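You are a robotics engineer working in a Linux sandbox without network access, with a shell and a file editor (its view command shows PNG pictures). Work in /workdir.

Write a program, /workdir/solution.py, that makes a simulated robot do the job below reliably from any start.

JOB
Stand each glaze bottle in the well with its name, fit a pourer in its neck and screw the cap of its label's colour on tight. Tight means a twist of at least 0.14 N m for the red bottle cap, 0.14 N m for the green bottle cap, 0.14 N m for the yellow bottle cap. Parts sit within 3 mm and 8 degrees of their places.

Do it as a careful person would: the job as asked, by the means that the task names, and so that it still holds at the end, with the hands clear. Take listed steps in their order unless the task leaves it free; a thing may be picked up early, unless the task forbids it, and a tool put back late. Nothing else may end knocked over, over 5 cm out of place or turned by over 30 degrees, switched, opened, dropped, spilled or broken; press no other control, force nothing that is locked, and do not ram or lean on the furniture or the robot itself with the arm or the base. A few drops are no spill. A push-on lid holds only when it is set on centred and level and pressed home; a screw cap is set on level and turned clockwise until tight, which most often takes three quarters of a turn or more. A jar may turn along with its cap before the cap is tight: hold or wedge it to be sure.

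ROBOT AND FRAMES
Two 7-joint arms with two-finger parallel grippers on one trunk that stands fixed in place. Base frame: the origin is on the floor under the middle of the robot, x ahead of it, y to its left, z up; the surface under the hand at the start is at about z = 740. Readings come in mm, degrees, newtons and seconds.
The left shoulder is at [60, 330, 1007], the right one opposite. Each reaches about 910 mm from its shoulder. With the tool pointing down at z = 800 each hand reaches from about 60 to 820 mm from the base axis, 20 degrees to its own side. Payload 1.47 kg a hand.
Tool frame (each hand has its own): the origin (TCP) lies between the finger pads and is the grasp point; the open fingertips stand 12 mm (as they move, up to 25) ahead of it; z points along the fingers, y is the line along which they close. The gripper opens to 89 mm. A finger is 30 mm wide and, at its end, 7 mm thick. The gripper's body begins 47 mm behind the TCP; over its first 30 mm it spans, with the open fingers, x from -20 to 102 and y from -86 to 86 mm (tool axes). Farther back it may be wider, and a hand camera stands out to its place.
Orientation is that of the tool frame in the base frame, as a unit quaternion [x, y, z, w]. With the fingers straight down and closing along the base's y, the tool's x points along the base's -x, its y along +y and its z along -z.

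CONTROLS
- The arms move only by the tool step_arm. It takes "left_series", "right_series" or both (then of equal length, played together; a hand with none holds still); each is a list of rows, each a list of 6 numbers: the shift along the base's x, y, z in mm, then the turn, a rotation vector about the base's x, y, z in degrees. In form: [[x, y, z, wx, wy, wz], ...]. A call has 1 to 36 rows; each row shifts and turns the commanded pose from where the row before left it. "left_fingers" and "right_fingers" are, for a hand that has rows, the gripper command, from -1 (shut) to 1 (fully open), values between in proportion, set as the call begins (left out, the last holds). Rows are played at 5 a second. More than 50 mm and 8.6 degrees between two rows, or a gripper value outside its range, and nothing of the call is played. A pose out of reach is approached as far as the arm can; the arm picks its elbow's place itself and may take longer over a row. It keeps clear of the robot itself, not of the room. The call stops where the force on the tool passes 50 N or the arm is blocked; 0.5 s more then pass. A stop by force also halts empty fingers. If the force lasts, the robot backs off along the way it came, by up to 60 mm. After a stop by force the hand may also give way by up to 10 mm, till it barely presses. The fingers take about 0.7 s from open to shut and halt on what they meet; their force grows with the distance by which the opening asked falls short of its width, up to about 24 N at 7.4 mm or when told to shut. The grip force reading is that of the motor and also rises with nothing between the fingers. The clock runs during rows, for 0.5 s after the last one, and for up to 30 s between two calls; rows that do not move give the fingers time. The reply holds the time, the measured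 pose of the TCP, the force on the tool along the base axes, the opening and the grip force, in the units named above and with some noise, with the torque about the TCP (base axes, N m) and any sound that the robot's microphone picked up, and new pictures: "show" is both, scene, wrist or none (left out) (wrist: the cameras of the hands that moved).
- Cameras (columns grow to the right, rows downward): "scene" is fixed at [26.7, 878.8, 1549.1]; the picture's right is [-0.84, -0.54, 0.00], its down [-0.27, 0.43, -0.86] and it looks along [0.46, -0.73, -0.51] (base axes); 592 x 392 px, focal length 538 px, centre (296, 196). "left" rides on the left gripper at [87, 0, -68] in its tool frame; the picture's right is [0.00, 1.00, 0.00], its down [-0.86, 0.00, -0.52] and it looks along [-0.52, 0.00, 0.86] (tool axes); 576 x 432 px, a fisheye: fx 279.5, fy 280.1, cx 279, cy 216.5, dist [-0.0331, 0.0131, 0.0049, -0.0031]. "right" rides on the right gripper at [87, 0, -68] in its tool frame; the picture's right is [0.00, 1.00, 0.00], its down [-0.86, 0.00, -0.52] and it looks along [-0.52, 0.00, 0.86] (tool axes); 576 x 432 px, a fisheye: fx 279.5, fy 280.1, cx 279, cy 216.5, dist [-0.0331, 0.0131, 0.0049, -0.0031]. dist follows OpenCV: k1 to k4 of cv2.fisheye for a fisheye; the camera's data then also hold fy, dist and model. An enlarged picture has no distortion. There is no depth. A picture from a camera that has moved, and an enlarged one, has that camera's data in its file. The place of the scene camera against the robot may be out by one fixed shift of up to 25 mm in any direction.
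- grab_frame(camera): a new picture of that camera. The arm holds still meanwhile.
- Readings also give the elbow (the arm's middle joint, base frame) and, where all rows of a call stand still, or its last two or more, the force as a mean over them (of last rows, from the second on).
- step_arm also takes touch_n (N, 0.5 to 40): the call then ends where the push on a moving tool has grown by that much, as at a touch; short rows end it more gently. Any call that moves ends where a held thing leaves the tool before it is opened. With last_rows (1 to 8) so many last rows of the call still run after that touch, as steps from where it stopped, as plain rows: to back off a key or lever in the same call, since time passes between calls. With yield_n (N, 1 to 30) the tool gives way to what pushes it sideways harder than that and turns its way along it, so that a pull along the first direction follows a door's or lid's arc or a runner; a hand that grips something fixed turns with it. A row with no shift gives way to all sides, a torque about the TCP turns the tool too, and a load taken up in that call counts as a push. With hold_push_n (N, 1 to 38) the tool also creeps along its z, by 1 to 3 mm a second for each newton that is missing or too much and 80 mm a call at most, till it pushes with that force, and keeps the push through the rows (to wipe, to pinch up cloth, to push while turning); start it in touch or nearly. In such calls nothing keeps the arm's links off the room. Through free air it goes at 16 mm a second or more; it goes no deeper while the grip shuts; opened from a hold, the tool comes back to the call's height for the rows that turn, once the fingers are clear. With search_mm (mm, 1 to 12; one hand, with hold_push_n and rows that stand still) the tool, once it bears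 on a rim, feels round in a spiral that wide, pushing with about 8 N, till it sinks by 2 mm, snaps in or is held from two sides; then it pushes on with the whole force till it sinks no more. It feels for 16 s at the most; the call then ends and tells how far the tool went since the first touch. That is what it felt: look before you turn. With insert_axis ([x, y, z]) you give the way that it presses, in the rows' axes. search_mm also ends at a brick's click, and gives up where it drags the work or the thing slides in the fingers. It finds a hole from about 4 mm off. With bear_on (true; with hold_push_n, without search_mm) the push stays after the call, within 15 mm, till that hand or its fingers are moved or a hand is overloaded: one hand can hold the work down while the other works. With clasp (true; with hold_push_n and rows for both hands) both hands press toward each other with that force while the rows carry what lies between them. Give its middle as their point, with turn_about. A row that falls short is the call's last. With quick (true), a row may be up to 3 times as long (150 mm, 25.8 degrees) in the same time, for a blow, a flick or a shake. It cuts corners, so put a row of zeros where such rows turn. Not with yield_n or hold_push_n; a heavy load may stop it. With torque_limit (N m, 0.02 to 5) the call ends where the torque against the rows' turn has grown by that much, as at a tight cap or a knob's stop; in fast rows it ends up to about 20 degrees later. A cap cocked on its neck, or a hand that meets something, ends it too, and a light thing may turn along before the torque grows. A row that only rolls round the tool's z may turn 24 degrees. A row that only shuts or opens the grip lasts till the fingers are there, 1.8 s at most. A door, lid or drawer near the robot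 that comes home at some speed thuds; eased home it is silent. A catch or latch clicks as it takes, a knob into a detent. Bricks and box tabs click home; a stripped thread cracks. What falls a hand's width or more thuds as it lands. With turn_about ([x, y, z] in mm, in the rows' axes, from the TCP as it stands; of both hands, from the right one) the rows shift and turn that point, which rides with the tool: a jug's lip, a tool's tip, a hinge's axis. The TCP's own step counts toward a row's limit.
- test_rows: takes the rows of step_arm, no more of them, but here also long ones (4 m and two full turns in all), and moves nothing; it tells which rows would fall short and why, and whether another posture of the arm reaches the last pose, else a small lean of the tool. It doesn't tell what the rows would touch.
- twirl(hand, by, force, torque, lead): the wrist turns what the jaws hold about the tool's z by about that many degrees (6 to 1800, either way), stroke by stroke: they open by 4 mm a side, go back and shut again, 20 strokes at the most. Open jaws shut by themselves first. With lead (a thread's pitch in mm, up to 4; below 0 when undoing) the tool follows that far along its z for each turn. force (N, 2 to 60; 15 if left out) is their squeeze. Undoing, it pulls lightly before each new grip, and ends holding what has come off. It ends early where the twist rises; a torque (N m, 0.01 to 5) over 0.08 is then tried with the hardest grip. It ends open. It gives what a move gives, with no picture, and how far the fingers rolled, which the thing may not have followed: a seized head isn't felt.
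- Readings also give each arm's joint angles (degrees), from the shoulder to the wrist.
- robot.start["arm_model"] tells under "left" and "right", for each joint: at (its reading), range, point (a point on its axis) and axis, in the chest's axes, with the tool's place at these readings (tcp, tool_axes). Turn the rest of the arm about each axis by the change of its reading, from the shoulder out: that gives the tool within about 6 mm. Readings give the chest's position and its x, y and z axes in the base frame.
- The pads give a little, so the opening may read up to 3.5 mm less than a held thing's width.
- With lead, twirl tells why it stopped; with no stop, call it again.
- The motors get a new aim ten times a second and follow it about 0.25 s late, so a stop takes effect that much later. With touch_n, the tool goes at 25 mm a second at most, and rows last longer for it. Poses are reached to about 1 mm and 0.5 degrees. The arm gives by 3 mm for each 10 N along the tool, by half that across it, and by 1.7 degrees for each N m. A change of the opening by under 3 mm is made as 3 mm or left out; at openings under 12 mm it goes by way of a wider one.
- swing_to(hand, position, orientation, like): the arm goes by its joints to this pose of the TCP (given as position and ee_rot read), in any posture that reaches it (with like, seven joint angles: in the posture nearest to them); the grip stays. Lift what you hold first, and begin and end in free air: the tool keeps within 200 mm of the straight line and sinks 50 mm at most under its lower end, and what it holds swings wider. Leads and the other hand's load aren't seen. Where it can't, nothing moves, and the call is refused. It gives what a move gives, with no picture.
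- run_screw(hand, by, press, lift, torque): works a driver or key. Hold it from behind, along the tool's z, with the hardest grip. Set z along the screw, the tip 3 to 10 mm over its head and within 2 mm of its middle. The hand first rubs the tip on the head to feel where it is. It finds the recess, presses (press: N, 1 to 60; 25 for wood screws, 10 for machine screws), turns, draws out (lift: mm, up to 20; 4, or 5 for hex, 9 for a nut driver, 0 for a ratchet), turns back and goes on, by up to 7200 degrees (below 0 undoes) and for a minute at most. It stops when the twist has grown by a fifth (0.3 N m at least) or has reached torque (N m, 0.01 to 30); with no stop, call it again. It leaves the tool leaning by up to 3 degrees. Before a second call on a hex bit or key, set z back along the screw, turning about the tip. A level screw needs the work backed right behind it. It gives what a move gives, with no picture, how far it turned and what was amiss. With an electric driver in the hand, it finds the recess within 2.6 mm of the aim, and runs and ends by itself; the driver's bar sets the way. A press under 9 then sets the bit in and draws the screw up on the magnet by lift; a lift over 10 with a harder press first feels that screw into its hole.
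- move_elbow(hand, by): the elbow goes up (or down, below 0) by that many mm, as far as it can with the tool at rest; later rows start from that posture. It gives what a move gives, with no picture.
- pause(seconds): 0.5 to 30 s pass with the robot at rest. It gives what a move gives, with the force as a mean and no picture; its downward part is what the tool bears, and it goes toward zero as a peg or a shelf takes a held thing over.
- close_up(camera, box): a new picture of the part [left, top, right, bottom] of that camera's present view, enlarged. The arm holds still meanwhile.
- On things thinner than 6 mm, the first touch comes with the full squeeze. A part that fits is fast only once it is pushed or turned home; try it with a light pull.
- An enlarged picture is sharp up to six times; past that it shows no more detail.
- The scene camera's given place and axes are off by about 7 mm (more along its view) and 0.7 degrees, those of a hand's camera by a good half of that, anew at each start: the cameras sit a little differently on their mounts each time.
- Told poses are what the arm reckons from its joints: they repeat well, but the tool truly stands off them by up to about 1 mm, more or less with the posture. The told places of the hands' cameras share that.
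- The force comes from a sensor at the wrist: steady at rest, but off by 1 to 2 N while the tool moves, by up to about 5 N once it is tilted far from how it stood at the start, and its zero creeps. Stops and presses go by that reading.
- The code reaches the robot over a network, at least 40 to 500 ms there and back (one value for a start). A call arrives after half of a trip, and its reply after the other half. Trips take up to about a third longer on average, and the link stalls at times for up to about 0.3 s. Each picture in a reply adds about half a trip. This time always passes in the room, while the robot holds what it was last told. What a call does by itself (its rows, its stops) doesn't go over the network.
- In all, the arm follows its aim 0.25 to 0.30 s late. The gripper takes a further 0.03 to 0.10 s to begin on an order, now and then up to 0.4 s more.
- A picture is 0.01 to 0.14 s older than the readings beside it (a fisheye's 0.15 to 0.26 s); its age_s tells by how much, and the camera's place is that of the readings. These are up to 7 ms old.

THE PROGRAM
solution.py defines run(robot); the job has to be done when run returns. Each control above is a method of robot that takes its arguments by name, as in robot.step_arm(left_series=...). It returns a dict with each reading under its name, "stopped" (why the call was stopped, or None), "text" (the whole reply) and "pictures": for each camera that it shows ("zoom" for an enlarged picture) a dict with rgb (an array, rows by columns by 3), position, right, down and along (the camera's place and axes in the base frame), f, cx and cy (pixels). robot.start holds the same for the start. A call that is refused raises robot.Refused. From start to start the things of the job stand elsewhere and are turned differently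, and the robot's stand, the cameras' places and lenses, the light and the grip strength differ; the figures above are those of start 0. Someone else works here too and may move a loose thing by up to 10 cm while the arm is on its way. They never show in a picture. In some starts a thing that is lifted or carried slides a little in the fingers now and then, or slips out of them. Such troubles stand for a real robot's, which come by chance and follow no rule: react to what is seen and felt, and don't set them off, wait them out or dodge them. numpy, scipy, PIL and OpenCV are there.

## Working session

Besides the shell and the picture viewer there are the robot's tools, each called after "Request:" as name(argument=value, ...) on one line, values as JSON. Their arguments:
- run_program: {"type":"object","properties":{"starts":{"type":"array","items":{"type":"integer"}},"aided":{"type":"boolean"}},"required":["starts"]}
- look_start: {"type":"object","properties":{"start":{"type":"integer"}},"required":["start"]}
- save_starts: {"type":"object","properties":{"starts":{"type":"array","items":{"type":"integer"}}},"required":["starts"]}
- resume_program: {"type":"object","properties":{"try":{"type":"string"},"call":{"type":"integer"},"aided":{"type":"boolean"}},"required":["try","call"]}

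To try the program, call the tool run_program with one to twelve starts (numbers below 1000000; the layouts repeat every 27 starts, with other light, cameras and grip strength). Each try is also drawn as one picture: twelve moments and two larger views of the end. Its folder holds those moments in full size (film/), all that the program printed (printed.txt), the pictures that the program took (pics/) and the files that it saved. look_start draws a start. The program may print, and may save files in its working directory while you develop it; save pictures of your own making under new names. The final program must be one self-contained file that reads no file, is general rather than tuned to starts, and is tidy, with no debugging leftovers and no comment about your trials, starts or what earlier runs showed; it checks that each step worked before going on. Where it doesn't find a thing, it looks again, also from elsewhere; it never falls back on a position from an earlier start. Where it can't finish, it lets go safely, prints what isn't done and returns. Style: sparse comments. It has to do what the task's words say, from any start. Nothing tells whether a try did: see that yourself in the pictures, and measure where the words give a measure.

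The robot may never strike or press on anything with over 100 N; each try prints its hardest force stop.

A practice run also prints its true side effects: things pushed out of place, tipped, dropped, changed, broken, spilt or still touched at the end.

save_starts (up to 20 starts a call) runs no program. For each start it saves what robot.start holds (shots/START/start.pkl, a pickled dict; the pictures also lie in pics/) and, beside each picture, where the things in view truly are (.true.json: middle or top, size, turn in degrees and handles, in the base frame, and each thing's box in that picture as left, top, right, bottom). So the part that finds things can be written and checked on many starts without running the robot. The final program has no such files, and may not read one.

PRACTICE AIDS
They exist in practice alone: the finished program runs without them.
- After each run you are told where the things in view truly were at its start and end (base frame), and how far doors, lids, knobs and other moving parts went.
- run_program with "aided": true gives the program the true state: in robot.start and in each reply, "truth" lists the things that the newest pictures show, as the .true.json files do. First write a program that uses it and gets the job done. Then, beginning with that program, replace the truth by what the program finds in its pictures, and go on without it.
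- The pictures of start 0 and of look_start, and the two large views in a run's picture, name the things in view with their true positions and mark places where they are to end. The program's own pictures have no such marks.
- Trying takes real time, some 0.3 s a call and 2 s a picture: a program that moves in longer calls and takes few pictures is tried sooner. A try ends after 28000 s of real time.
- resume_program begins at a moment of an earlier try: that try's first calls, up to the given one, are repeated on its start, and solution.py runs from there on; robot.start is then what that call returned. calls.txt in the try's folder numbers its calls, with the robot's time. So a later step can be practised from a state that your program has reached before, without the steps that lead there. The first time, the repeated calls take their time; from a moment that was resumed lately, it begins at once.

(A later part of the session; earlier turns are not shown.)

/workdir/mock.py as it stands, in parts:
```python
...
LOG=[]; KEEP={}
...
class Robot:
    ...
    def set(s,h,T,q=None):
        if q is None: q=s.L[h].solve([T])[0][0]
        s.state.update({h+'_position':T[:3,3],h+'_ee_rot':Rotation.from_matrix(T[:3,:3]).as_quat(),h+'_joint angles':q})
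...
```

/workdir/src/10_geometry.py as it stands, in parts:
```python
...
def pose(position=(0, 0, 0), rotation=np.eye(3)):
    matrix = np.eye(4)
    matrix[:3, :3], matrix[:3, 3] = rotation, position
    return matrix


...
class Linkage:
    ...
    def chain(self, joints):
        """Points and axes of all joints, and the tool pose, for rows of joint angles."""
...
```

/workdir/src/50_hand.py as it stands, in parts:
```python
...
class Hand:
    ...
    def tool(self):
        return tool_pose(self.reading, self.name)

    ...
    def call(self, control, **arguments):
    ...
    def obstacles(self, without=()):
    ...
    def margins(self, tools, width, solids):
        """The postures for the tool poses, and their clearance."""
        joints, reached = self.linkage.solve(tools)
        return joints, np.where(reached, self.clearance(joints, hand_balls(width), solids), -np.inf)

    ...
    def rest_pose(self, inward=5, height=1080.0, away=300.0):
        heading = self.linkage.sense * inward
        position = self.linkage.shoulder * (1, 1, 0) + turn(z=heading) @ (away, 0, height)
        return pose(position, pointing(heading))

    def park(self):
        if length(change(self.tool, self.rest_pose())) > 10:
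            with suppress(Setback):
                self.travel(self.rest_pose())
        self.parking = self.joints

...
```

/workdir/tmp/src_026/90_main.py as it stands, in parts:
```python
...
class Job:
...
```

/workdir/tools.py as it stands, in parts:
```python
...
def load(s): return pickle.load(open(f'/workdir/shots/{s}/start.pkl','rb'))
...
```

```bash
cd /workdir && cat src/40_parts.py; cat mock.py; cat tmp/e3.py
```

```text
# ---------------------------------------------------------------- the parts
# A part's frame is at the middle of its foot, with z toward its top.

GLAZE_CUE = {"red": np.array([0.2, -0.8, 0.0]), "green": WARM, "yellow": HUE["red"]}
GLAZE_TINT = {"red": (-1.2, 0.95, 0.55), "green": (0.0, 0.25, 2.1), "yellow": (-0.4, 1.15, 1.35)}


def drum(lower, upper, cue, eye, count=48, swell=0.0):
    """The silhouette of a round body between two rims (radius, z); its side swells past rounded rims."""
    edges = []
    for (radius, z), end in ((lower, -1), (upper, 1)):
        rim = circle(radius, z, cue, count)
        near = facing(rim, eye)
        rim[near, 2] = end * UP
        edges.append(rim[near != (end * (eye[2] - z) > 0)])
    if length(eye[:2]) > lower[0] + 0.2 * abs(eye[2]):
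        spread = np.degrees(np.arccos(lower[0] / length(eye[:2])))
        for side in (turn(z=bearing(eye) + sign * spread)[:, 0] for sign in (-1, 1)):
            edges.append(line(*((radius + swell) * side + z * UP for radius, z in (lower, upper)), side, cue, 2))
    return np.concatenate(edges)


def bottle_outline(colour, eye):
    middle, half, rounding = 49 * UP, np.array([20.0, 20.0, 46.0]), 2.9
    faces = np.r_[np.eye(3), -np.eye(3)]
    slant = [unit(eye - middle - (half + rounding) * normal) @ normal for normal in faces]
    edges = [drum((15.5, 110.5), (15.5, 112.5), -WARM, eye), drum((11.8, 126), (11.8, 127.8), ANY, eye, 30)]
    if eye[2] > 135:
        edges.append(circle(9.05, 128, ANY, 48))
    for a, b in itertools.permutations(range(6), 2):
        corner, along = middle + half * (faces[a] + faces[b]), np.cross(faces[a], faces[b]) * half
        if slant[a] > 0 >= slant[b] and along.any():
            across = np.cross(unit(along), unit(eye - corner))
            corner = corner + rounding * unit(across)
            cue = GLAZE_CUE[colour] if slant[a] > 0.75 else ANY
            edges.append(line(corner - along, corner + along, across, cue, 3 / length(across) ** 2))
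    for normal, seen in zip(faces, slant):
        if seen > 0.25 and not normal[2]:
            face, across = 23.2 * normal, 18.5 * np.cross(UP, normal)
            band = rectangle(face + 84.6 * UP, across, 8.2 * UP, HUE[colour], 2.5)
            edges += [rectangle(face + 60.5 * UP, across, 15.8 * UP, (-0.3, 0.3, 0.8), 2.5),
                      band[band[:, 2, 2] > -0.5]]
    return np.concatenate(edges)


def pourer_outline(colour, eye):
    hole = [circle(2.75, 24, -BRIGHT, 40)] if unit(eye - 24 * UP)[2] > 0.1 else []
    return np.concatenate([*hole, drum((6.45, 12), (5.87, 23.5), ANY, eye, 24),
                           drum((11.95, 9), (11.95, 12), ANY, eye), drum((8.3, 0.5), (8.3, 9), ANY, eye, 30, 0.4)])


def cap_outline(colour, eye):
    edges = drum((16.7, 0.55), (16.7, 34.35), HUE[colour], eye, 60, 0.23)
    edges[edges[:, 0, 2] > 34.3, 3] = ANY   # glare may take the colour from the top
    return np.concatenate([edges, circle(13.5, 0, -BRIGHT, 48)]) if unit(eye)[2] < -0.15 else edges


@dataclass(frozen=True, eq=False)
class Kind:
    name: str
    outline: object
    prisms: tuple
    bulk: list
    width: float    # where the fingers take it,
    hold: float     # how high over its foot that is,
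    depth: float    # how far behind the fingertips,
    floor: float    # how low a fingertip may come,
    run_in: float   # and from how far they close in
    entry: float    # how far it sinks from the rim of its place to its seat
    leans: tuple    # in which it can lie when it has fallen,
    mark: float     # and how far from its foot is what then catches the eye

    @property
    def height(self):
        return self.prisms[-1][-1]

    @property
    def waist(self):
        """The width of its widest piece, and how high the middle of that is."""
        x, _, radius, bottom, top = max(self.prisms, key=lambda prism: prism[0] + prism[2])
        return 2 * (x + radius), (bottom + top) / 2


BOTTLE = Kind("bottle", bottle_outline,
              ((21, 21, 2, 0, 98), (0, 0, 19, 98, 107), (0, 0, 15, 107, 113), (0, 0, 12, 113, 128)),
              balls((-13, 13), (-13, 13), (12, 37, 62, 87), 14) + [(0, 0, 115, 16)],
              width=46, hold=84, depth=14, floor=50, run_in=85, entry=WELL_DEPTH, leans=(90,), mark=84)
POURER = Kind("pourer", pourer_outline, ((0, 0, 8.5, 0, 9), (0, 0, 12, 9, 12), (0, 0, 6, 12, 24)),
              [(0, 0, 11, 13)],
              width=12, hold=19.2, depth=5, floor=14, run_in=50, entry=9, leans=(67, 90, 117, 180), mark=11)
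CAP = Kind("cap", cap_outline, ((0, 0, 16.7, 0, 35),), balls((-7, 7), (-7, 7), (9, 26), 10),
           width=33.5, hold=22, depth=10, floor=3, run_in=55, entry=8.5, leans=(90, 180), mark=17.5)


@dataclass(eq=False)
class Part:
    kind: Kind
    colour: str
    frame: np.ndarray
    seated: bool = False
    fallen: bool = False

    def __str__(self):
        return f"{self.colour or 'white'} {self.kind.name}"

    @property
    def middle(self):
        return place(self.frame, self.kind.height / 2 * UP)

    @property
    def top(self):
        return place(self.frame, self.kind.height * UP)

    @property
    def lowest(self):
        aside, upward = np.abs(self.frame[2, :2]), self.frame[2, 2]
        return self.frame[2, 3] + min(z * upward - aside @ (x, y) - radius * length(aside)
                                      for x, y, radius, *ends in self.kind.prisms for z in ends)

    @property
    def width(self):
        return self.kind.waist[0] if self.fallen else self.kind.width

    def solids(self):
        return [Solid(self.frame, *prism) for prism in self.kind.prisms]

    def outline(self, eye):
        edges = self.kind.outline(self.colour, eye)
        return edges[in_sight(edges[:, 0], eye, [Solid(np.eye(4), *prism) for prism in self.kind.prisms])]

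    def spins(self):
        """The turns about its own axis after which it looks the same."""
        return [pose(rotation=turn(z=angle)) for angle in range(0, 360, 90 if self.kind is BOTTLE else 15)]

    def fit(self, views, solids, slack, reach, axes=np.eye(3)):
        """Refines the pose, with that slack along and about the axes; returns the share of the outline found."""
        pivot = pose(place(self.frame, self.kind.hold * UP), axes)
        rest = np.linalg.inv(pivot) @ self.frame
        self.frame, share = fit(views, self.outline, lambda state: pivot @ nudge(state) @ rest,
                                np.maximum(slack, 0.003), (reach, 0.6 * reach, 1.5, 1.2, 1.2), solids)
        return share

    def fit_resting(self, views, solids, reach=4.0):
        if self.fallen:
            return self.fit(views, solids, (reach, reach, 0.4, 1, 1, 15), reach)
        return self.fit(views, solids, (reach, reach, 1, 0, 0, 12 * (self.kind is BOTTLE)), reach)

    def holds(self, tilts=None):
        """Tool poses, in the part's frame, in which the fingers take it."""
        kind, holds = self.kind, []
        for tilt in tilts or (0, 10, -10, 20, -20, 30, -30, 40, 50, 58) + (5, -5) * (kind is not BOTTLE):
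            sine, cosine = np.abs(turn(y=tilt)[2, [0, 2]])
            lowest = kind.floor + kind.depth * cosine
            # How far from the pad's lower side the part is held; the slightest tilt serves close to a wall.
            inset = 22 if abs(tilt) == 5 else np.clip((kind.hold - lowest) / (sine + 1e-9), 6, 15)
            pad = np.array([np.sign(tilt) * (inset - 15), 0, fingertip(kind.width) - kind.depth])
            hold = pose(max(kind.hold, lowest + inset * sine) * UP, pointing(0, tilt)) @ pose(-pad)
            holds += [spin @ hold for spin in self.spins()]
        return np.array(holds)

    def waist_holds(self):
        """Tool poses, in the part's frame, in which the fingers take it from above however it lies."""
        width, height = self.kind.waist
        holds = np.array([pose(height * UP, pointing(0, tilt)) @ pose((aside, 0, 0.19 * width - fingertip(width)))
                          for tilt in range(0, 360, 10) for aside in (0, -8, 8)])
        body = np.array([ball for ball in hand_balls(width) if ball[2] < -60])
        holds = holds[[np.all(distance(self.solids(), place(self.frame @ hold, body[:, :3])) > body[:, 3] + 4)
                       for hold in holds]]
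        holds = (np.array(self.spins())[:, None] @ holds).reshape(-1, 4, 4)
        return holds[from_above(self.frame @ holds)]


def resting(kind, colour, point, heading, tilt):
    """Such a part on the table in that lean, with its mark over the point."""
    frame = pose(point, turn(z=heading) @ turn(y=tilt)) @ pose(-kind.mark * UP)
    part = Part(kind, colour, frame, fallen=tilt > 0)
    part.frame = shifted(frame, (TABLE - part.lowest) * UP)
    return part


def ring_means(image, inner, outer, step, sectors=1):
    """The image's mean over each sector of a ring around every pixel."""
    count = int(np.ceil(outer / step))
    offsets = mesh((-count, -count), (count + 1, count + 1), 1.0, 0.0) * step
    ring = (length(offsets) >= inner) & (length(offsets) <= outer)
    sector = (bearing(offsets) % 360 * sectors / 360).astype(int)
    masks = [(ring & (sector == k)).astype(np.float32) for k in range(sectors)]
    return np.array([cv2.filter2D(image.astype(np.float32), -1, mask / mask.sum()) for mask in masks])


def hue_masks(tints):
    _, red, yellow = np.moveaxis(tints, -1, 0)
    return {"red": (red > 0.45) & (yellow < 0.2), "green": (red < -0.3) & (yellow > 0.15),
            "yellow": (yellow > 1.0) & (np.abs(red - 0.1) < 0.17)}


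def sightings(view, kind, fallen, centre, radius):
    """Colours and points at which the view seems to show parts of this kind, the likeliest first."""
    step = 1.5
    level = TABLE + (13 if kind is POURER else kind.width if fallen else kind.height)
    points = mesh(centre[:2] - radius - 25, centre[:2] + radius + 25, step, level)
    shown = view.shows(points)
    tints = (tint(view.colours(points)) - table_tint(view)) * shown[..., None]
    blue = blueness(tints)
    if kind is CAP:
        scores = {colour: ring_means(mask, 0, 16, step)[0] - ring_means(mask, 19, 24, step)[0] - 0.55
                  for colour, mask in hue_masks(tints).items()}
    elif kind is POURER:
        around = np.sort(ring_means(blue, 17, 22, step, 6), 0)
        dye = ring_means(np.abs(tints[..., 1] + 0.08), 0, 10, step)[0]
        scores = {None: ring_means(blue, 3, 10.5, step)[0] - np.maximum(around[-1], -0.6) - dye - 0.2}
    elif fallen:
        scores = {colour: ring_means(mask, 0, 20, step)[0] - 0.22 for colour, mask in hue_masks(tints).items()}
    else:
        rim = ring_means(blue - 1.5 * np.maximum(tints[..., 1], -0.17), 9.7, 11.6, step, 6).min(0)
        bore = ring_means(blue + 2 * np.abs(tints[..., 1] + 0.2), 0, 7.5, step)[0]
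        scores = {None: np.minimum(rim - bore - 0.25, rim + 0.1) - 0.1}
    shown &= length(points[..., :2] - centre[:2]) < radius
    found = []
    for colour, score in scores.items():
        score = cv2.GaussianBlur(score, (0, 0), 0.7)
        peaks = (score > 0) & (score == ndimage.maximum_filter(score, 21)) & shown
        found += [(value, colour, point) for value, point in zip(score[peaks], points[peaks])]
    return [entry[1:] for entry in sorted(found, key=lambda entry: -entry[0])]
"""Offline planner test: a robot that follows commands exactly, with perfect perception."""
import glob,sys,pickle,time,os
os.environ['OMP_NUM_THREADS']=os.environ['OPENBLAS_NUM_THREADS']='1'
from tools import *
exec(''.join(open(f).read() for f in sorted(glob.glob('/workdir/src/*.py'))))
np.set_printoptions(precision=0,suppress=True,linewidth=170)
LOG=[]; KEEP={}
def note(*a): LOG.append(a)
class REC: n=0
class Robot:
    class Refused(Exception): pass
    def __init__(s,start): s.start=start; s.state=dict(start); s.L={h:Linkage(start,h) for h in('left','right')}
    def set(s,h,T,q=None):
        if q is None: q=s.L[h].solve([T])[0][0]
        s.state.update({h+'_position':T[:3,3],h+'_ee_rot':Rotation.from_matrix(T[:3,:3]).as_quat(),h+'_joint angles':q})
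    def reply(s,stopped=None): return dict(s.state,stopped=stopped,**{'fingers rolled':1000})
    def pause(s,**k): return s.reply()
    def twirl(s,**k): return s.reply('torque')
    def swing_to(s,hand,position,orientation,like):
        s.set(hand,pose(position,Rotation.from_quat(orientation).as_matrix()),like); return s.reply()
    def step_arm(s,**k):
        for h,H in zip(('left','right'),s.job.hands):
            if h+'_series' in k:
                T=tool_pose(s.state,h); w=np.sum(k[h+'_series'],0)
                if k.get('touch_n')==10: w[2]+=8
                G=pose(T[:3,3]+w[:3],turn(*w[3:])@T[:3,:3])
                s.set(h,G,s.L[h].follow(np.array(s.state[h+'_joint angles'],float),[between(T,G,x) for x in np.linspace(0,1,2+int(length(w)/15))])[0][-1])
            if h+'_fingers' in k:
                w=(k[h+'_fingers']+1)*44.5
                s.state[h+'_width']=w or min(s.job.room.parts,key=lambda p:length((p.middle if p.fallen else place(p.frame,p.kind.hold*UP))-place(T,15*UP))).width
        return s.reply()
Hand.look=lambda *a:None
Scout.locate=lambda s,part,views:part.frame
Scout.measure_slide=lambda s,hand:0.
Scout.inspect=lambda *a:None
def search(s,kind,colour,near=None):
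    p=s.room.lost[0]; p.fallen=lean(p.frame)>10; p.frame=shifted(p.frame,(TABLE-p.lowest)*UP)
    for point in s.lookouts(near):
        with suppress(Setback):
            min(s.hands,key=lambda hand:length(point-hand.linkage.shoulder)).overlook(point,400); break
    s.room.parts.append(p)
Scout.search=search
def fit(views,outline,arrange,slack,*a): return arrange(np.zeros(len(slack))),1.
ROOMS={}
for f in sorted(glob.glob('/workdir/runs/*/log.pkl'))[30:]:
    n=int(f.split('start')[1].split('/')[0])%27
    if n not in ROOMS and not os.path.exists('/workdir/tmp/rooms.pkl'):
        D=pickle.load(open(f,'rb'))
        if 'room' in D['keep']: ROOMS[n]=D['keep']['room']
if ROOMS: pickle.dump(ROOMS,open('/workdir/tmp/rooms.pkl','wb'))
ROOMS=pickle.load(open('/workdir/tmp/rooms.pkl','rb'))
def make(n):
    S=load(n); R=Robot(S); job=R.job=Job(R); room=job.room; del LOG[:]
    if n%27 in ROOMS: room.rack,room.wells,room.wall,room.leaflet=ROOMS[n%27]
    else:
        r=find_rack(job.hands[1].first_view)[0]; room.rack=pose((round((r[0,3]-25)/50)*50+25,round((r[1,3]-80+15)/50)*50-15,786))
        room.wells=dict(zip(COLOURS,WELL_PLACES)); room.wall=420; room.leaflet=room.rack@pose((250,0,-46))
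    for t in truth(n):
        w=t['name'].split(); K={'bottle':BOTTLE,'cap':CAP,'pourer':POURER}.get(w[-1])
        if K: room.parts.append(Part(K,{'cherry':'red','apple':'green','chilli':'yellow','white':None}.get(w[0],w[0]),pose((*t['centre'][:2],740),turn(z=t['yaw']*(K is BOTTLE)))))
    def survey():
        for h in job.hands: h.rack=room.rack; R.set(h.name,h.tool); h.call("pause"); h.parking=h.read("joint angles")
        for h in job.hands: h.park()
    job.scout.survey=survey
    return job
def play(job):
    import io,contextlib
    o=io.StringIO()
    with contextlib.redirect_stdout(o):
        try: job.survey(); job.work()
        except Setback as e: print(e)
        job.finish()
    return sorted(set(o.getvalue().strip().split('\n'))-{''})
def one(a):
    n,seed=a; job=make(n); what=''; t=time.time()
    if seed:
        rng=np.random.default_rng(abs(seed)*100+n); p=job.room.parts[rng.integers(9)]; home=p.middle.copy()
        for _ in range(100):
            f=shifted(p.frame,turn(z=rng.uniform(0,360))[:,0]*rng.uniform(50,100))
            if distance(job.room.solids([p])[1:],f[:3,3]+11*UP)>{BOTTLE:33,CAP:17,POURER:12}[p.kind]+15: p.frame=f; break
        what=f'{p} {p.frame[:2,3]} rel {p.frame[:2,3]-job.room.rack[:2,3]}'
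        if seed<0:
            base=p.middle.copy(); tilt=rng.choice(p.kind.leans)
            for _ in range(100):
                q=resting(p.kind,p.colour,home+turn(z=rng.uniform(0,360))[:,0]*rng.uniform(0,70),rng.uniform(0,360),tilt)
                B=np.array(q.kind.bulk,float)
                if np.min(distance(job.room.solids([p])[1:],place(q.frame,B[:,:3]))-B[:,3])>2: break
            p.frame,p.fallen=q.frame,True
            what=f'{p} lean {tilt} head {bearing(p.frame[:3,2]):.0f} {p.middle[:2]} rel {p.middle[:2]-job.room.rack[:2,3]}'
    out=play(job)
    return n,seed,what,round(time.time()-t),sum(l[0]=='RELAY' for l in LOG),max([l[4]+l[5] for l in LOG if l[0]=='grasp']+[0]),[o for o in out if 'Not done' not in o],any('Not done' in o for o in out)
if __name__=='__main__':
    import multiprocessing as mp
    seeds=eval(sys.argv[1]); ns=eval(sys.argv[2]) if len(sys.argv)>2 else range(27); T=[]
    for r in mp.Pool(os.cpu_count()).imap(one,[(n,s) for s in seeds for n in ns]):
        T.append(r[3])
        if r[4]>(r[1]<0)*(1+('180' in r[2] or '117' in r[2])) or r[6]: print(*r,flush=True)
    print(len(T),'runs, seconds',np.percentile(T,(50,100)))


def run(robot):
    """Lets parts fall at random moments of the carry."""
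    job=Job(robot); job.survey()
    rng=np.random.default_rng(int(robot.start['left_position'][0]*10)+SEED)
    picks={k:rng.integers(3) for k in (BOTTLE,POURER,CAP)}; count=dict.fromkeys(picks,-1)
    carry=Handler.carry
    def dropping(self,hand,seat,planned,without=()):
        k=hand.part.kind
        if seat[2,3]>748:
            count[k]+=1
            if count[k]==picks[k] and rng.random()<(0.6 if k is BOTTLE else 1):
                stops=planned[1]; hand.go(stops[0]); hand.go(stops[1]); share=max(0,rng.uniform(-0.4,0.8))
                hand.go(between(stops[1],stops[2],share))
                print('drop',hand.part,hand.part.frame[:3,3].round(),REC.n); note('DROP')
                hand.grip(hand.width+12); hand.grip(0)
        return carry(self,hand,seat,planned,without)
    Handler.carry=dropping
    job.work(); job.finish()
SEED=1
```

```bash
cd /workdir && ls runs | tail -10; cat brief.py tq.sh tr.sh; cat runs/029*start8/printed.txt | head -40
```

```text
028_start207
028_start208
029_start1
029_start18
029_start2
029_start26
029_start3
029_start4
029_start5
029_start8
import sys,glob,re
for d in sorted(glob.glob(f'/workdir/runs/{sys.argv[1]}*')):
    out=[]
    for l in open(d+'/trace.txt'):
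        w=l.split()
        if w[0]!='#':
            c=w[0]
            if 'sound' in l and 'click' not in l: out.append(c+' '+l[l.index('sound'):][:50].strip())
            continue
        v=[float(x) for x in re.findall(r'-?\d+\.?\d*',l)]
        if w[1] in('searched','RELAY') or w[1]=='slide' and (v[0]<.55 or abs(v[3])>2 or abs(v[2])>1) or w[1]=='locate' and (v[0]<.45 or max(map(abs,v[4:6]))>3.5) or w[1]=='inspect' and v[0]<.7 or w[1]=='way' and v[0]>25 or w[1]=='calib' and (v[0]<4 or v[1]<.85) or w[1]=='grasp' and v[2]+v[3]>60:
            out.append(c+' '+' '.join(w[1:])[:90])
    print(d.split('/')[-1],' | '.join(out))
#!/bin/sh
# tq.sh run from to
awk -v a=$2 -v b=$3 '$1+0>=a{p=1} $1+0>=b{p=0} p' /workdir/runs/$1/trace.txt | grep -v -E "close_up|pause|# way 0" | sed 's/ M \[[^]]*\]//; s/step_arm/st/; s/{} //; s/ F \[[^]]*\]//; s/hardest.*//; s/the force on the tool changed by as much as was asked.*/TOUCH/' | tr -s ' ' | cut -c1-140
#!/bin/sh
# tr.sh run pattern before after
grep -v close_up /workdir/runs/$1/trace.txt | grep -B$3 -A$4 -m${5:-1} -E "$2" | sed 's/ q \[[^]]*\]//; s/ M \[[^]]*\]//; s/step_arm/st/; s/{} //; s/the force on the tool changed by as much as was asked.*/TOUCH/' | tr -s ' ' | cut -c1-200
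drop green bottle [773.  25. 889.] 122
apple: the green bottle left the fingers
drop white pourer [ 515. -168.  919.] 285
cherry: the white pourer left the fingers
cherry: the right hand has no free way to [422. -31. 798.]
cherry: the right hand has no free way to [412. -15. 813.]
cherry: the right hand has no free way to [422. -31. 798.]
cherry: the right hand has no free way to [412. -15. 813.]
cherry: the right hand has no free way to [422. -31. 798.]
cherry: the right hand has no free way to [412. -15. 813.]
cherry: the right hand has no free way to [422. -31. 798.]
chilli: the right hand has no free way to [ 663. -457.  829.]
chilli: the right hand has no free way to [ 653. -451.  829.]
apple: the right hand has no free way to [ 669. -119.  832.]
chilli: the right hand has no free way to [ 640. -451.  829.]
apple: the right hand has no free way to [ 669. -119.  832.]
chilli: the right hand has no free way to [ 640. -451.  829.]
apple: the right hand has no free way to [ 678. -110.  831.]
chilli: the right hand has no free way to [ 658. -453.  829.]
apple: the right hand has no free way to [ 678. -128.  831.]
chilli: the right hand has no free way to [ 663. -457.  829.]
apple: the right hand has no free way to [ 669. -119.  832.]
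chilli: the right hand has no free way to [ 653. -451.  829.]
apple: the right hand has no free way to [ 669. -119.  832.]
chilli: the right hand has no free way to [ 640. -451.  829.]
apple: the right hand has no free way to [ 678. -110.  831.]
Not done for the cherry bottle: fit its pourer, screw its cap on.
Not done for the apple bottle: screw its cap on.
Not done for the chilli bottle: screw its cap on.
```

```bash
cd /workdir && ./tq.sh 029_start8 285 400 | head -90; cat t36.py t33.py
```

```text
285 st r 356.5 [515.5, -167.7, 958.6] w 12.4 q [19, 3, 1, 114, 0, 62, 11] 
 # DROP
286 st r {'right_fingers': -0.45168539325842705} 357.8 [515.6, -167.6, 958.6] w 24.4 q [19, 3, 1, 114, 0, 62, 11] heard: thud
287 st r {'right_fingers': -1.0} 359.2 [515.6, -167.7, 958.5] w 0.0 q [19, 3, 1, 114, 0, 62, 11] 
 # SETBACK the white pourer left the fingers
 # STEP fit its pourer green
288 swing_to r 360.7 [467.3, -183.9, 1039.2] w 0.0 q [34, -28, -13, 140, -10, 42, 8] 
289 st r {'right_fingers': 1.0} 362.3 [468.6, -183.4, 1040.1] w 88.8 q [34, -28, -13, 140, -10, 43, 8] 
292 swing_to r 365.2 [374.8, -96.5, 1040.1] w 88.8 q [51, -37, -12, 145, -12, 46, 10] 
295 swing_to r 368.1 [375.6, -274.8, 1040.3] w 88.8 q [27, -55, -13, 154, -16, 56, 14] 
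 # confirm white pourer [ 311.49 -298.82 750.9 ] 80 lean 118 0.89
 # grasp white pourer [ 881.84 -471.25] right 38 27 tilt 40 open 34
299 swing_to r 382.0 [845.4, -460.9, 821.3] w 88.8 q [-1, 56, -11, 75, 12, 10, 0] 
300 st r {'right_fingers': -0.2359550561797753} 383.4 [845.3, -461.3, 821.6] w 33.6 q [-1, 56, -11, 75, 12, 10, 0] 
 # locate white pourer 0.84 [ 881.6 -469.85 740.93] [-0.24 1.39 -0. ]
303 st r {'touch_n': 6} 386.2 [858.5, -463.7, 804.6] w 33.6 q [-1, 61, -12, 69, 12, 11, 2] 
 # locate white pourer 0.82 [ 881.52 -469.81 741.41] [-0.08 0.04 0. ]
306 st r {'touch_n': 6} 389.4 [875.8, -468.7, 784.4] w 33.6 q [-3, 68, -11, 59, 11, 14, 2] 
 # locate white pourer 0.86 [ 881.51 -469.83 741.38] [-0.01 -0.02 0. ]
309 st r {'touch_n': 8} 391.6 [876.6, -468.4, 784.5] w 33.6 q [-3, 69, -11, 58, 11, 14, 2] 
310 st r {'touch_n': 8} 392.4 [875.2, -467.6, 784.1] w 33.6 q [-3, 68, -11, 59, 11, 14, 2] 
311 st r {'touch_n': 8} 393.3 [875.6, -468.6, 784.2] w 33.6 q [-3, 68, -11, 59, 11, 14, 2] 
312 st r {'right_fingers': -1.0} 394.5 [876.8, -468.3, 784.6] w 12.4 q [-3, 69, -11, 58, 11, 14, 2] 
313 st r 400.3 [875.7, -470.0, 842.2] w 12.4 q [-2, 62, -11, 62, 11, 17, 2] 
 # slide white pourer 0.98 [ 0.01 0.29 -0.87]
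316 st r 404.0 [818.3, -400.1, 963.0] w 12.4 q [11, 37, -20, 85, 7, 20, 9] 
317 st r 408.4 [583.2, -111.2, 963.7] w 12.4 q [57, 60, -56, 48, 10, 109, 117] 
318 st r 409.2 [590.6, -107.4, 963.3] w 12.4 q [52, 63, -54, 39, 12, 114, 118] 
 # slide white pourer 0.94 [0.01 0.07 0.5 ]
 # locate green bottle 0.97 [ 576.02 -165.2 752.91] [ 0.09 0.14 -0.03]
322 st r 412.1 [576.7, -159.5, 951.6] w 12.4 q [64, 52, -58, 69, 7, 98, 115] 
323 st r {'touch_n': 8} 413.6 [577.4, -160.8, 929.2] w 12.4 q [64, 54, -58, 71, 8, 95, 116] 
324 st r {'touch_n': 8} 414.4 [577.1, -159.4, 930.5] w 12.4 q [64, 54, -58, 71, 8, 95, 116] 
325 st r {'touch_n': 8} 415.3 [576.0, -161.0, 928.8] w 12.4 q [64, 53, -58, 72, 8, 95, 116] 
326 st r {'touch_n': 8} 416.1 [576.7, -160.0, 929.0] w 12.4 q [64, 54, -58, 71, 8, 95, 116] 
327 st r {'touch_n': 10} 418.8 [577.3, -159.5, 915.3] w 12.4 q [65, 55, -59, 72, 9, 94, 116] stopped in row 9 (right hand): TOUCH
 # lower white pourer [ 0.57 0.5 -0.16]
328 st r {'right_fingers': -0.40674157303370795} 420.0 [577.4, -159.5, 915.3] w 26.0 q [65, 55, -59, 72, 9, 94, 116] 
331 st r 422.5 [584.6, -129.0, 954.0] w 26.0 q [60, 58, -57, 57, 10, 104, 117] 
 # inspect white pourer 0.8 [ 0.66 0.57 -0.46 -0.13 0.06 -0. ] [ 576.69 -164.6 883.46]
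 # STEP fit its pourer red
 # grasp white pourer [ 313.43 -288.38] right 15 49 tilt 140 open 46
 # RELAY [390.52 23.63] 118 90
 # way 1 2
334 swing_to r 427.4 [584.2, -128.3, 953.3] w 26.0 q [42, 47, -17, 56, -17, 105, 132] 
335 swing_to r 431.5 [315.6, -278.3, 820.3] w 26.0 q [38, -15, -14, 159, -28, 53, -35] 
336 st r {'right_fingers': 0.03370786516853941} 433.0 [315.5, -278.3, 820.3] w 46.0 q [38, -15, -14, 159, -28, 53, -35] 
 # locate white pourer 0.87 [ 312.22 -288.45 756.9 ] [-1.21 -0.07 2.33]
339 st r {'touch_n': 6} 435.9 [312.1, -288.4, 799.2] w 46.0 q [36, -14, -16, 162, -31, 47, -36] 
 # locate white pourer 0.82 [ 312.46 -288.39 757.4 ] [ 0.24 0.06 -1.22]
342 st r {'touch_n': 6} 438.9 [311.2, -298.0, 773.5] w 46.0 q [34, -10, -17, 164, -34, 39, -35] 
 # locate white pourer 0.79 [ 312.38 -288.85 757.16] [-0.08 -0.46 -0.51]
345 st r {'touch_n': 8} 441.1 [311.0, -298.1, 773.4] w 46.0 q [34, -10, -17, 164, -34, 39, -35] 
346 st r {'touch_n': 8} 442.0 [310.5, -299.5, 773.3] w 46.0 q [34, -10, -18, 164, -34, 39, -35] 
347 st r {'touch_n': 8} 442.8 [309.9, -298.2, 774.5] w 46.0 q [34, -10, -17, 164, -34, 39, -35] 
348 st r {'touch_n': 8} 443.7 [311.6, -299.0, 773.3] w 46.0 q [34, -9, -18, 164, -34, 39, -35] 
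349 st r {'right_fingers': -1.0} 445.1 [311.6, -298.8, 773.3] w 23.5 q [34, -9, -18, 164, -33, 39, -35] 
350 st r 447.2 [311.7, -298.7, 833.4] w 23.5 q [35, -23, -16, 162, -29, 54, -40] 
 # slide white pourer 0.79 [ 0. 0.4 -0.07]
353 st r 450.1 [311.5, -299.2, 914.3] w 23.5 q [35, -34, -13, 155, -24, 71, -45] 
354 st r 451.8 [265.7, -229.1, 912.6] w 23.5 q [47, -30, 6, 156, -25, 77, -37] 
355 st r 455.0 [434.6, -53.6, 914.0] w 23.5 q [48, 19, 10, 110, -46, 85, -43] 
356 st r 456.6 [435.0, -53.6, 823.7] w 23.5 q [48, 29, 10, 111, -50, 77, -35] 
 # slide white pourer 0.79 [ 0. -0.04 -0.07]
359 st r 459.6 [390.4, 24.3, 794.5] w 23.5 q [55, 40, 12, 98, -46, 84, -30] 
360 st r {'touch_n': 5} 460.5 [390.7, 23.9, 796.9] w 23.5 q [54, 39, 12, 99, -46, 84, -30] 
361 st r {'touch_n': 5} 464.1 [391.8, 24.2, 771.8] w 23.5 q [54, 42, 12, 98, -47, 82, -29] stopped in row 15 (right hand): TOUCH
362 st r {'right_fingers': -0.1460674157303371} 465.4 [390.7, 23.9, 771.8] w 37.6 q [55, 42, 12, 98, -47, 82, -29] 
365 st r 467.9 [371.0, 57.4, 803.7] w 37.6 q [58, 42, 13, 92, -44, 88, -30] 
 # way 9 5
366 swing_to l 498.9 [358.3, 303.5, 1130.6] w 88.4 q [5, -33, 0, 120, 0, 93, 0] 
367 swing_to l 501.6 [515.1, 39.7, 1040.2] w 88.4 q [33, -6, 0, 120, 0, 40, 0] 
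 # confirm white pourer [394.71 13.19 752.01] -59 lean 90 0.91
 # grasp white pourer [388.52 23.47] right 49 24 tilt 40 open 46
 # RELAY [396.02 14.1 ] 90 0
 # way 10 5
371 swing_to l 510.5 [359.0, 303.8, 1130.4] w 88.4 q [5, -33, 0, 120, 0, 93, 0] 
372 swing_to l 511.6 [358.8, 303.5, 1080.3] w 88.4 q [5, -35, 0, 130, 0, 85, 0] 
 # SETBACK the right hand has no free way to [422. -31. 798.]
 # STEP fit its pourer red
 # grasp white pourer [388.52 23.47] right 24 51 tilt 60 open 46
 # RELAY [396.02 14.1 ] 90 0
 # SETBACK the right hand has no free way to [412. -15. 813.]
 # STEP fit its pourer red
 # grasp white pourer [388.52 23.47] right 64 24 tilt 40 open 46
 # RELAY [396.02 14.1 ] 90 0
 # SETBACK the right hand has no free way to [422. -31. 798.]
 # STEP fit its pourer red
 # grasp white pourer [388.52 23.47] right 39 51 tilt 60 open 46
 # RELAY [396.02 14.1 ] 90 0
from mock import *
import functools; print=functools.partial(print,file=sys.__stdout__)
orig=Hand.travel
def tr(s,goal):
    try: orig(s,goal)
    except Setback:
        joints=s.linkage.solve([goal])[0][0]
        print([l for l in LOG if l[0] in('grasp','RELAY')][-3:])
        print(s.name,s.tool[:3,3],s.joints,'->',goal[:3,3],joints,'other',s.other.tool[:3,3])
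        solids, shape = [*s.obstacles(), s.room.loose_layer()], hand_balls(s.width)
        print(len(s.room.solids()),len(solids),s.width)
        for c,P in enumerate(s.detours(goal)):
            if c in (21,23,24,33,36):
                stops=[s.joints,*P,joints]; print(c,*stops)
                for a,b in zip(stops,stops[1:]):
                    path=np.linspace(a,b,9); C,r=s.linkage.shape(path,shape)
                    print('   ',*[(k,int((x.distance(C)-r).min(0).argmin()),(x.distance(C)-r).min(1)) for k,x in enumerate(solids) if (x.distance(C)-r).min()<12])
        raise SystemExit
Hand.travel=tr
one((int(sys.argv[1]),int(sys.argv[2])))
from mock import *
for n,h,q in ((0,1,[110, 68, -35, 106, 89, -38, -9]),(21,0,[122, 62, -62, 117, -23, 15, 106]),(0,1,[85, 38, -2, 102, -30, 92, 157]),(10,1,[147,-52,-115,81,-6,77,-95])):
    job=make(n); job.survey(); H=job.hands[h]; R=H.robot
    R.set(H.name,H.linkage.chain(np.array([q],float))[2][0],np.array(q,float)); H.call('pause'); t=time.time()
    H.park(); print(n,H.tool[:3,3],LOG,time.time()-t)
```

```bash
cd /workdir && pkill -f mock.py; cat dev.py; grep -h -i "refus" runs/02[4-9]*/trace.txt | cut -c1-260 | sed 's/^[0-9]* //' | sort | uniq -c | sort -rn | head; grep -h "# way" runs/02[89]*/trace.txt | awk '{print $3}' | sort -n | uniq -c | tr '\n' ';'
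```

```text
import pickle, time
class Recorder:
    def __init__(s, robot):
        s._r = robot; s.start = robot.start; s.Refused = robot.Refused; s.last = robot.start; s.log = []; s.n = 0
        s.trace = open('trace.txt', 'w')
    def __getattr__(s, name):
        def call(**k):
            try: r = getattr(s._r, name)(**k)
            except s.Refused as e:
                print('REFUSED', name, k, e, file=s.trace); raise
            s.n += 1
            if 'left_position' in r:
                s.last = r; h = k.get('hand') or ('left' if 'left_series' in k else 'right' if 'right_series' in k else s.h); s.h = h
                o = {a: b for a, b in k.items() if a not in ('hand', 'position', 'orientation', 'like', 'seconds') and 'series' not in a}
                extra = r['text'].split('clock:')[0].strip().replace('\n', ' / ') + ' '.join(l for l in r['text'].split('chest axes')[-1].split('\n')[1:])
                extra += ' '.join(l for l in r['text'].split('clock:')[-1].split('\n') if 'sound' in l)
                print(s.n, name, h[0], o, r['clock'], r[h + '_position'], 'F', r.get(h + '_wrist_force'), 'M', r[h + '_moment'], 'w', r[h + '_width'], 'q', np.round(r[h + '_joint angles']).astype(int).tolist(), extra, file=s.trace, flush=True)
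            if r.get('pictures'):
                pics = {a: dict(p, rgb=None, call=s.n) for a, p in r['pictures'].items()}
                s.log.append((name, k.get('camera'), dict(s.last, pictures=pics, truth=r.get('truth'))))
                print(s.n, name, k, file=s.trace)
            return r
        return call
    h = 'right'
def note(*a):
    print('   #', *a, file=REC.trace, flush=True)
_run = run
def run(robot):
    global REC
    np.set_printoptions(precision=2, suppress=True, linewidth=200)
    REC = Recorder(robot)
    try: _run(REC)
    finally: pickle.dump(dict(log=REC.log, start=robot.start, keep=KEEP), open('log.pkl', 'wb'))
KEEP = {}
      4 REFUSED swing_to {'hand': 'left', 'position': [533.1730045401642, -70.31964620726981, 944.9999999999999], 'like': [40.27073652623039, 30.767524971547967, -9.038552194499242e-05, 78.55706717996809, -0.0016951620938382207, 70.67043294965224, -124.99300109279376]
      3 REFUSED swing_to {'hand': 'right', 'position': [113.7733961396439, -291.16650556828745, 1038.4477622307936], 'like': [-112.04925673547525, -91.44967864089628, -5.841033427983698, 151.71369226374193, 10.310224193085448, 141.10416340272064, -142.950210168757], '
      2 REFUSED swing_to {'hand': 'right', 'position': [132.0588484045441, -282.7868720140395, 1047.140086791914], 'like': [-13.413193063511509, -107.63206880330891, -5.124140314281122, 157.80456688330838, 14.401222425147424, 112.00876245332938, -40.17015606553108], '
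      1 REFUSED swing_to {'hand': 'right', 'position': [232.0, 31.1, 848.1], 'like': [97.15612619556008, 34.023610045810614, -15.970459426215275, 102.93203636029361, -25.03221523671424, 93.25167545657021, 150.1277253570845], 'orientation': [0.7538202353082629, -0.4358
      1 REFUSED swing_to {'hand': 'right', 'position': [132.0588484045441, -282.7868720140395, 1228.1], 'like': [-8.335418298437164, -75.73370593135544, -3.1668441150388884, 121.0312694874997, 15.81591524901727, 115.60356047023681, -35.44240256626308], 'orientation': 
      1 REFUSED swing_to {'hand': 'left', 'position': [487.9495372724134, -123.74148428345643, 944.9995747077621], 'like': [46.92027232147311, 27.205799793057185, -0.03323749398746103, 85.28129454765289, -0.6337186294199797, 62.542625509356824, 0.17497424353185365], '
      1 REFUSED swing_to {'hand': 'left', 'position': [487.9488855021504, -123.74977863774862, 945.000000003515], 'like': [46.92027232147311, 27.205799793057185, -0.03323749398746103, 85.28129454765289, -0.6337186294199797, 62.542625509356824, 6.894829557304967], 'ori
      1 REFUSED swing_to {'hand': 'left', 'position': [487.94888546970685, -123.7497786636078, 945.0], 'like': [46.92027232147311, 27.205799793057185, -0.03323749398746103, 85.28129454765289, -0.6337186294199797, 62.542625509356824, 6.894829557304967], 'orientation': 
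      1 REFUSED swing_to {'hand': 'left', 'position': [486.5074234411979, -125.09413825932288, 944.9892661977153], 'like': [46.92027232147311, 27.205799793057185, -0.03323749398746103, 85.28129454765289, -0.020056526555714244, 62.542625509356824, 6.894829557304967], '
    905 0;      8 1;     16 2;      3 3;     27 4;     15 5;      3 6;      9 7;      3 9;      1 10;      1 11;      1 12;      1 14;      3 16;      1 17;      1 18;      2 19;      2 28;      2 29;      1 30;      1 31;      1 33;      1 40;      2 41;      1 47;      1 48;      1 52;      1 58;      1 63;      1 64;      1 67;      1 79;      1 80;      1 81;      1 82;
```

```bash
cd /workdir && grep -i "refus" runs/02[4-9]*/trace.txt | sed -E "s/([0-9]+)\.[0-9]+/\1/g; s/'orientation.*\} //; s/runs\///; s/trace.txt:REFUSED swing_to//" | cut -c1-330 | uniq | head -20
```

```text
026_start0/ {'hand': 'right', 'position': [232, 31, 848], 'like': [97, 34, -15, 102, -25, 93, 150], it found no way there; nothing moved
027_start0/ {'hand': 'right', 'position': [132, -282, 1228], 'like': [-8, -75, -3, 121, 15, 115, -35], it found no way there; nothing moved
027_start0/ {'hand': 'right', 'position': [132, -282, 1047], 'like': [-13, -107, -5, 157, 14, 112, -40], it found no way there; nothing moved
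027_start21/ {'hand': 'right', 'position': [113, -291, 1038], 'like': [-112, -91, -5, 151, 10, 141, -142], it found no way there; nothing moved
028_start207/ {'hand': 'left', 'position': [533, -70, 944], 'like': [40, 30, -9e-05, 78, -0, 70, -124], it found no way there; nothing moved
028_start207/ {'hand': 'left', 'position': [487, -123, 945], 'like': [46, 27, -0, 85, -0, 62, 6], it found no way there; nothing moved
028_start207/ {'hand': 'left', 'position': [487, -123, 944], 'like': [46, 27, -0, 85, -0, 62, 0], it found no way there; nothing moved
028_start207/ {'hand': 'left', 'position': [486, -125, 944], 'like': [46, 27, -0, 85, -0, 62, 6], it found no way there; nothing moved
```

```bash
cd /workdir && ./tq.sh 028_start207 0 40 | grep -v REFUSED | head -30; python3 - <<'E'
from tools import *
for n in (18,207):
    try:
        S=load(n); print(n,S['right_joint angles'],S['right_position'],S['left_joint angles'],S['left_position'], S['arm_model']['right']['range'])
    except Exception as e: print(n,e)
E
```

```text
1 move_elbow l {'by': 150} 0.9 [439.5, 144.5, 1043.4] w 88.8 q [69, -14, -39, 116, -9, 76, -146] 
2 move_elbow r {'by': 150} 2.0 [433.1, -163.9, 1042.1] w 88.8 q [72, -19, -41, 119, -13, 76, -145] 
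 # bench 0.99 [533.17 -70.32 776. ] 410.0
3 swing_to l 5.9 [358.3, 304.0, 1080.3] w 88.8 q [5, -35, 0, 130, 0, 85, 0] 
 # way 79 1
4 swing_to l 11.2 [358.6, 303.9, 1080.2] w 88.8 q [6, -35, 0, 130, 0, 85, 0] 
5 swing_to l 14.5 [677.3, 275.8, 944.9] w 88.8 q [4, 31, 1, 79, -1, 71, -125] 
 # way 80 1
6 swing_to l 18.0 [357.8, 304.2, 1080.3] w 88.8 q [5, -35, 0, 130, 0, 85, 0] 
7 swing_to l 20.1 [678.0, 275.4, 945.3] w 88.8 q [5, 31, 0, 78, 0, 71, 0] 
 # way 81 2
8 swing_to l 22.5 [358.3, 304.1, 1080.1] w 88.8 q [5, -35, 0, 130, 0, 85, 0] 
9 swing_to l 25.8 [613.7, 281.8, 934.1] w 88.8 q [6, 31, -1, 78, 1, 85, -125] 
 # way 82 2
10 swing_to l 29.3 [357.9, 304.0, 1080.2] w 88.8 q [5, -35, 0, 130, 0, 85, 0] 
11 swing_to l 31.4 [613.5, 281.5, 934.0] w 88.8 q [5, 31, 0, 78, 0, 86, 0] 
 # way 30 -3
 # way 63 -3
12 swing_to l 34.4 [613.3, 281.8, 933.8] w 88.8 q [5, 31, 0, 78, 0, 85, 0] 
 # way 64 -3
13 swing_to l 35.5 [613.3, 281.8, 933.8] w 88.8 q [5, 31, 0, 78, 0, 85, 0] 
 # way 67 -4
14 swing_to l 36.5 [613.3, 281.8, 933.8] w 88.8 q [5, 31, 0, 78, 0, 85, 0] 
15 swing_to l 39.3 [502.6, -44.2, 944.7] w 88.8 q [38, 6, 2, 135, -6, -3, 5] 
 # way 7 -1
18 swing_to l 43.2 [331.6, 203.1, 985.4] w 88.8 q [24, -35, 0, 145, 1, 70, -1] 
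19 swing_to l 45.4 [578.3, -16.8, 944.9] w 88.8 q [32, 22, 1, 95, 1, 51, -7] 
 # way 16 -1
22 swing_to l 48.8 [578.1, -16.5, 1135.4] w 88.8 q [32, 23, 2, 62, 0, 83, -6] 
23 swing_to l 52.2 [533.0, -70.2, 944.6] w 88.8 q [41, 31, -1, 79, 0, 70, 125] 
18 [60.3, -23.3, -21.8, 118.6, -8.5, 83.2, -138.8] [369.5, -129.5, 1084.2] [39.0, -17.9, -15.1, 121.7, -4.7, 75.6, -154.2] [423.3, 187.4, 1044.7] [[-175.0, 175.0], [-116.0, 118.0], [-175.0, 175.0], [-3.0, 181.0], [-175.0, 175.0], [-95.0, 178.0], [-175.0, 175.0]]
207 [Errno 2] No such file or directory: '/workdir/shots/207/start.pkl'
```

```bash
cd /workdir && ./tq.sh 029_start18 0 12 | head -12; ./tq.sh 028_start207 40 70 | head -20; cat > t37.py <<'E'
from mock import *
D=pickle.load(open('runs/028_start207/log.pkl','rb')); S=D['start']
R=Robot(S); job=R.job=Job(R); room=job.room; room.rack=pose((533.17,-70.32,786)); room.wall=410.
l,r=job.hands
for H,q in ((l,[5, -35, 0, 130, 0, 85, 0]),(r,[72, -19, -41, 119, -13, 76, -145])):
    R.set(H.name,H.linkage.chain(np.array([q],float))[2][0],np.array(q,float)); H.call('pause'); H.parking=H.joints
print(r.margins([r.rest_pose()],r.width,r.obstacles()))
r.park(); print(r.tool[:3,3],LOG)
E
python3 t37.py
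```

```text
1 move_elbow l {'by': 150} 0.9 [423.3, 187.2, 1044.7] w 88.8 q [39, -18, -15, 122, -5, 76, -154] 
2 move_elbow r {'by': 150} 1.8 [369.4, -129.6, 1084.2] w 88.8 q [60, -23, -22, 119, -8, 83, -139] 
 # bench 0.98 [523.33 -64.52 784.61] 418.0
3 swing_to l 5.8 [358.6, 303.7, 1080.0] w 88.8 q [4, -35, 1, 130, 0, 85, 0] 
 # way 19 -1
4 swing_to r 7.8 [369.3, -129.4, 1220.0] w 88.8 q [53, -14, -16, 89, -4, 105, -143] 
5 swing_to r 11.6 [358.6, -304.1, 1220.4] w 88.8 q [27, -27, -14, 99, -6, 107, 8] 
6 swing_to r 13.0 [359.0, -304.2, 1080.0] w 88.8 q [25, -36, -14, 129, -8, 86, 9] 
7 swing_to l 16.3 [522.6, -64.7, 944.4] w 88.8 q [39, 28, 2, 82, -1, 70, -125] 
10 swing_to l 20.9 [478.0, -118.1, 945.0] w 88.8 q [47, 25, 0, 89, -1, 61, 7] 
 # calib left 5 0.95 [524.93 -64.83 786.48] [-0.07 -0.06 -0. ]
 # confirm red bottle [694.97 223.58 804.81] 62 lean 0 0.95
 # confirm red bottle [695.43 223.71 803.8 ] 61 lean 0 0.94
 # confirm green bottle [621.35 66.83 804.35] -6 lean 0 0.97
 # confirm white pourer [639.28 -5.9 751.68] 0 lean 0 0.86
 # confirm white pourer [575.29 300.39 752.01] 0 lean 0 0.32
46 swing_to l 97.8 [421.5, 174.0, 1109.7] w 88.8 q [23, -36, 0, 134, 0, 57, 0] 
 # confirm yellow bottle [569.49 288.96 804.96] 35 lean 0 0.94
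 # confirm white pourer [520.47 366.54 751.97] 0 lean 0 0.2
 # confirm white pourer [622.36 340.27 752. ] 0 lean 0 0.04
52 swing_to l 102.1 [359.3, 303.7, 1080.1] w 88.8 q [5, -35, 0, 130, 0, 85, 0] 
53 swing_to r 104.4 [525.0, -64.6, 944.8] w 88.8 q [41, 14, -13, 104, 3, 63, -127] 
56 swing_to r 109.8 [560.1, -125.7, 945.6] w 88.8 q [36, 11, -15, 109, 4, 56, -10] 
59 swing_to r 113.4 [490.7, -84.9, 945.3] w 88.8 q [34, -9, -9, 151, -19, -5, 16] 
62 swing_to r 116.7 [490.1, -4.4, 944.7] w 88.8 q [53, 7, -16, 116, 0, 45, 8] 
65 swing_to r 121.2 [525.1, -64.4, 944.7] w 88.8 q [45, 14, -17, 104, 4, 62, 122] 
 # calib right 5 0.96 [525.37 -64.65 786.02] [ 0.02 -0.06 0.13]
68 swing_to r 125.9 [325.0, 43.3, 1102.8] w 88.8 q [73, -24, -15, 126, -10, 52, 7] 
(array([[ 26., -36., -14., 129.,  -8.,  86.,  10.]]), array([19.]))
[ 432. -161. 1040.] []
```

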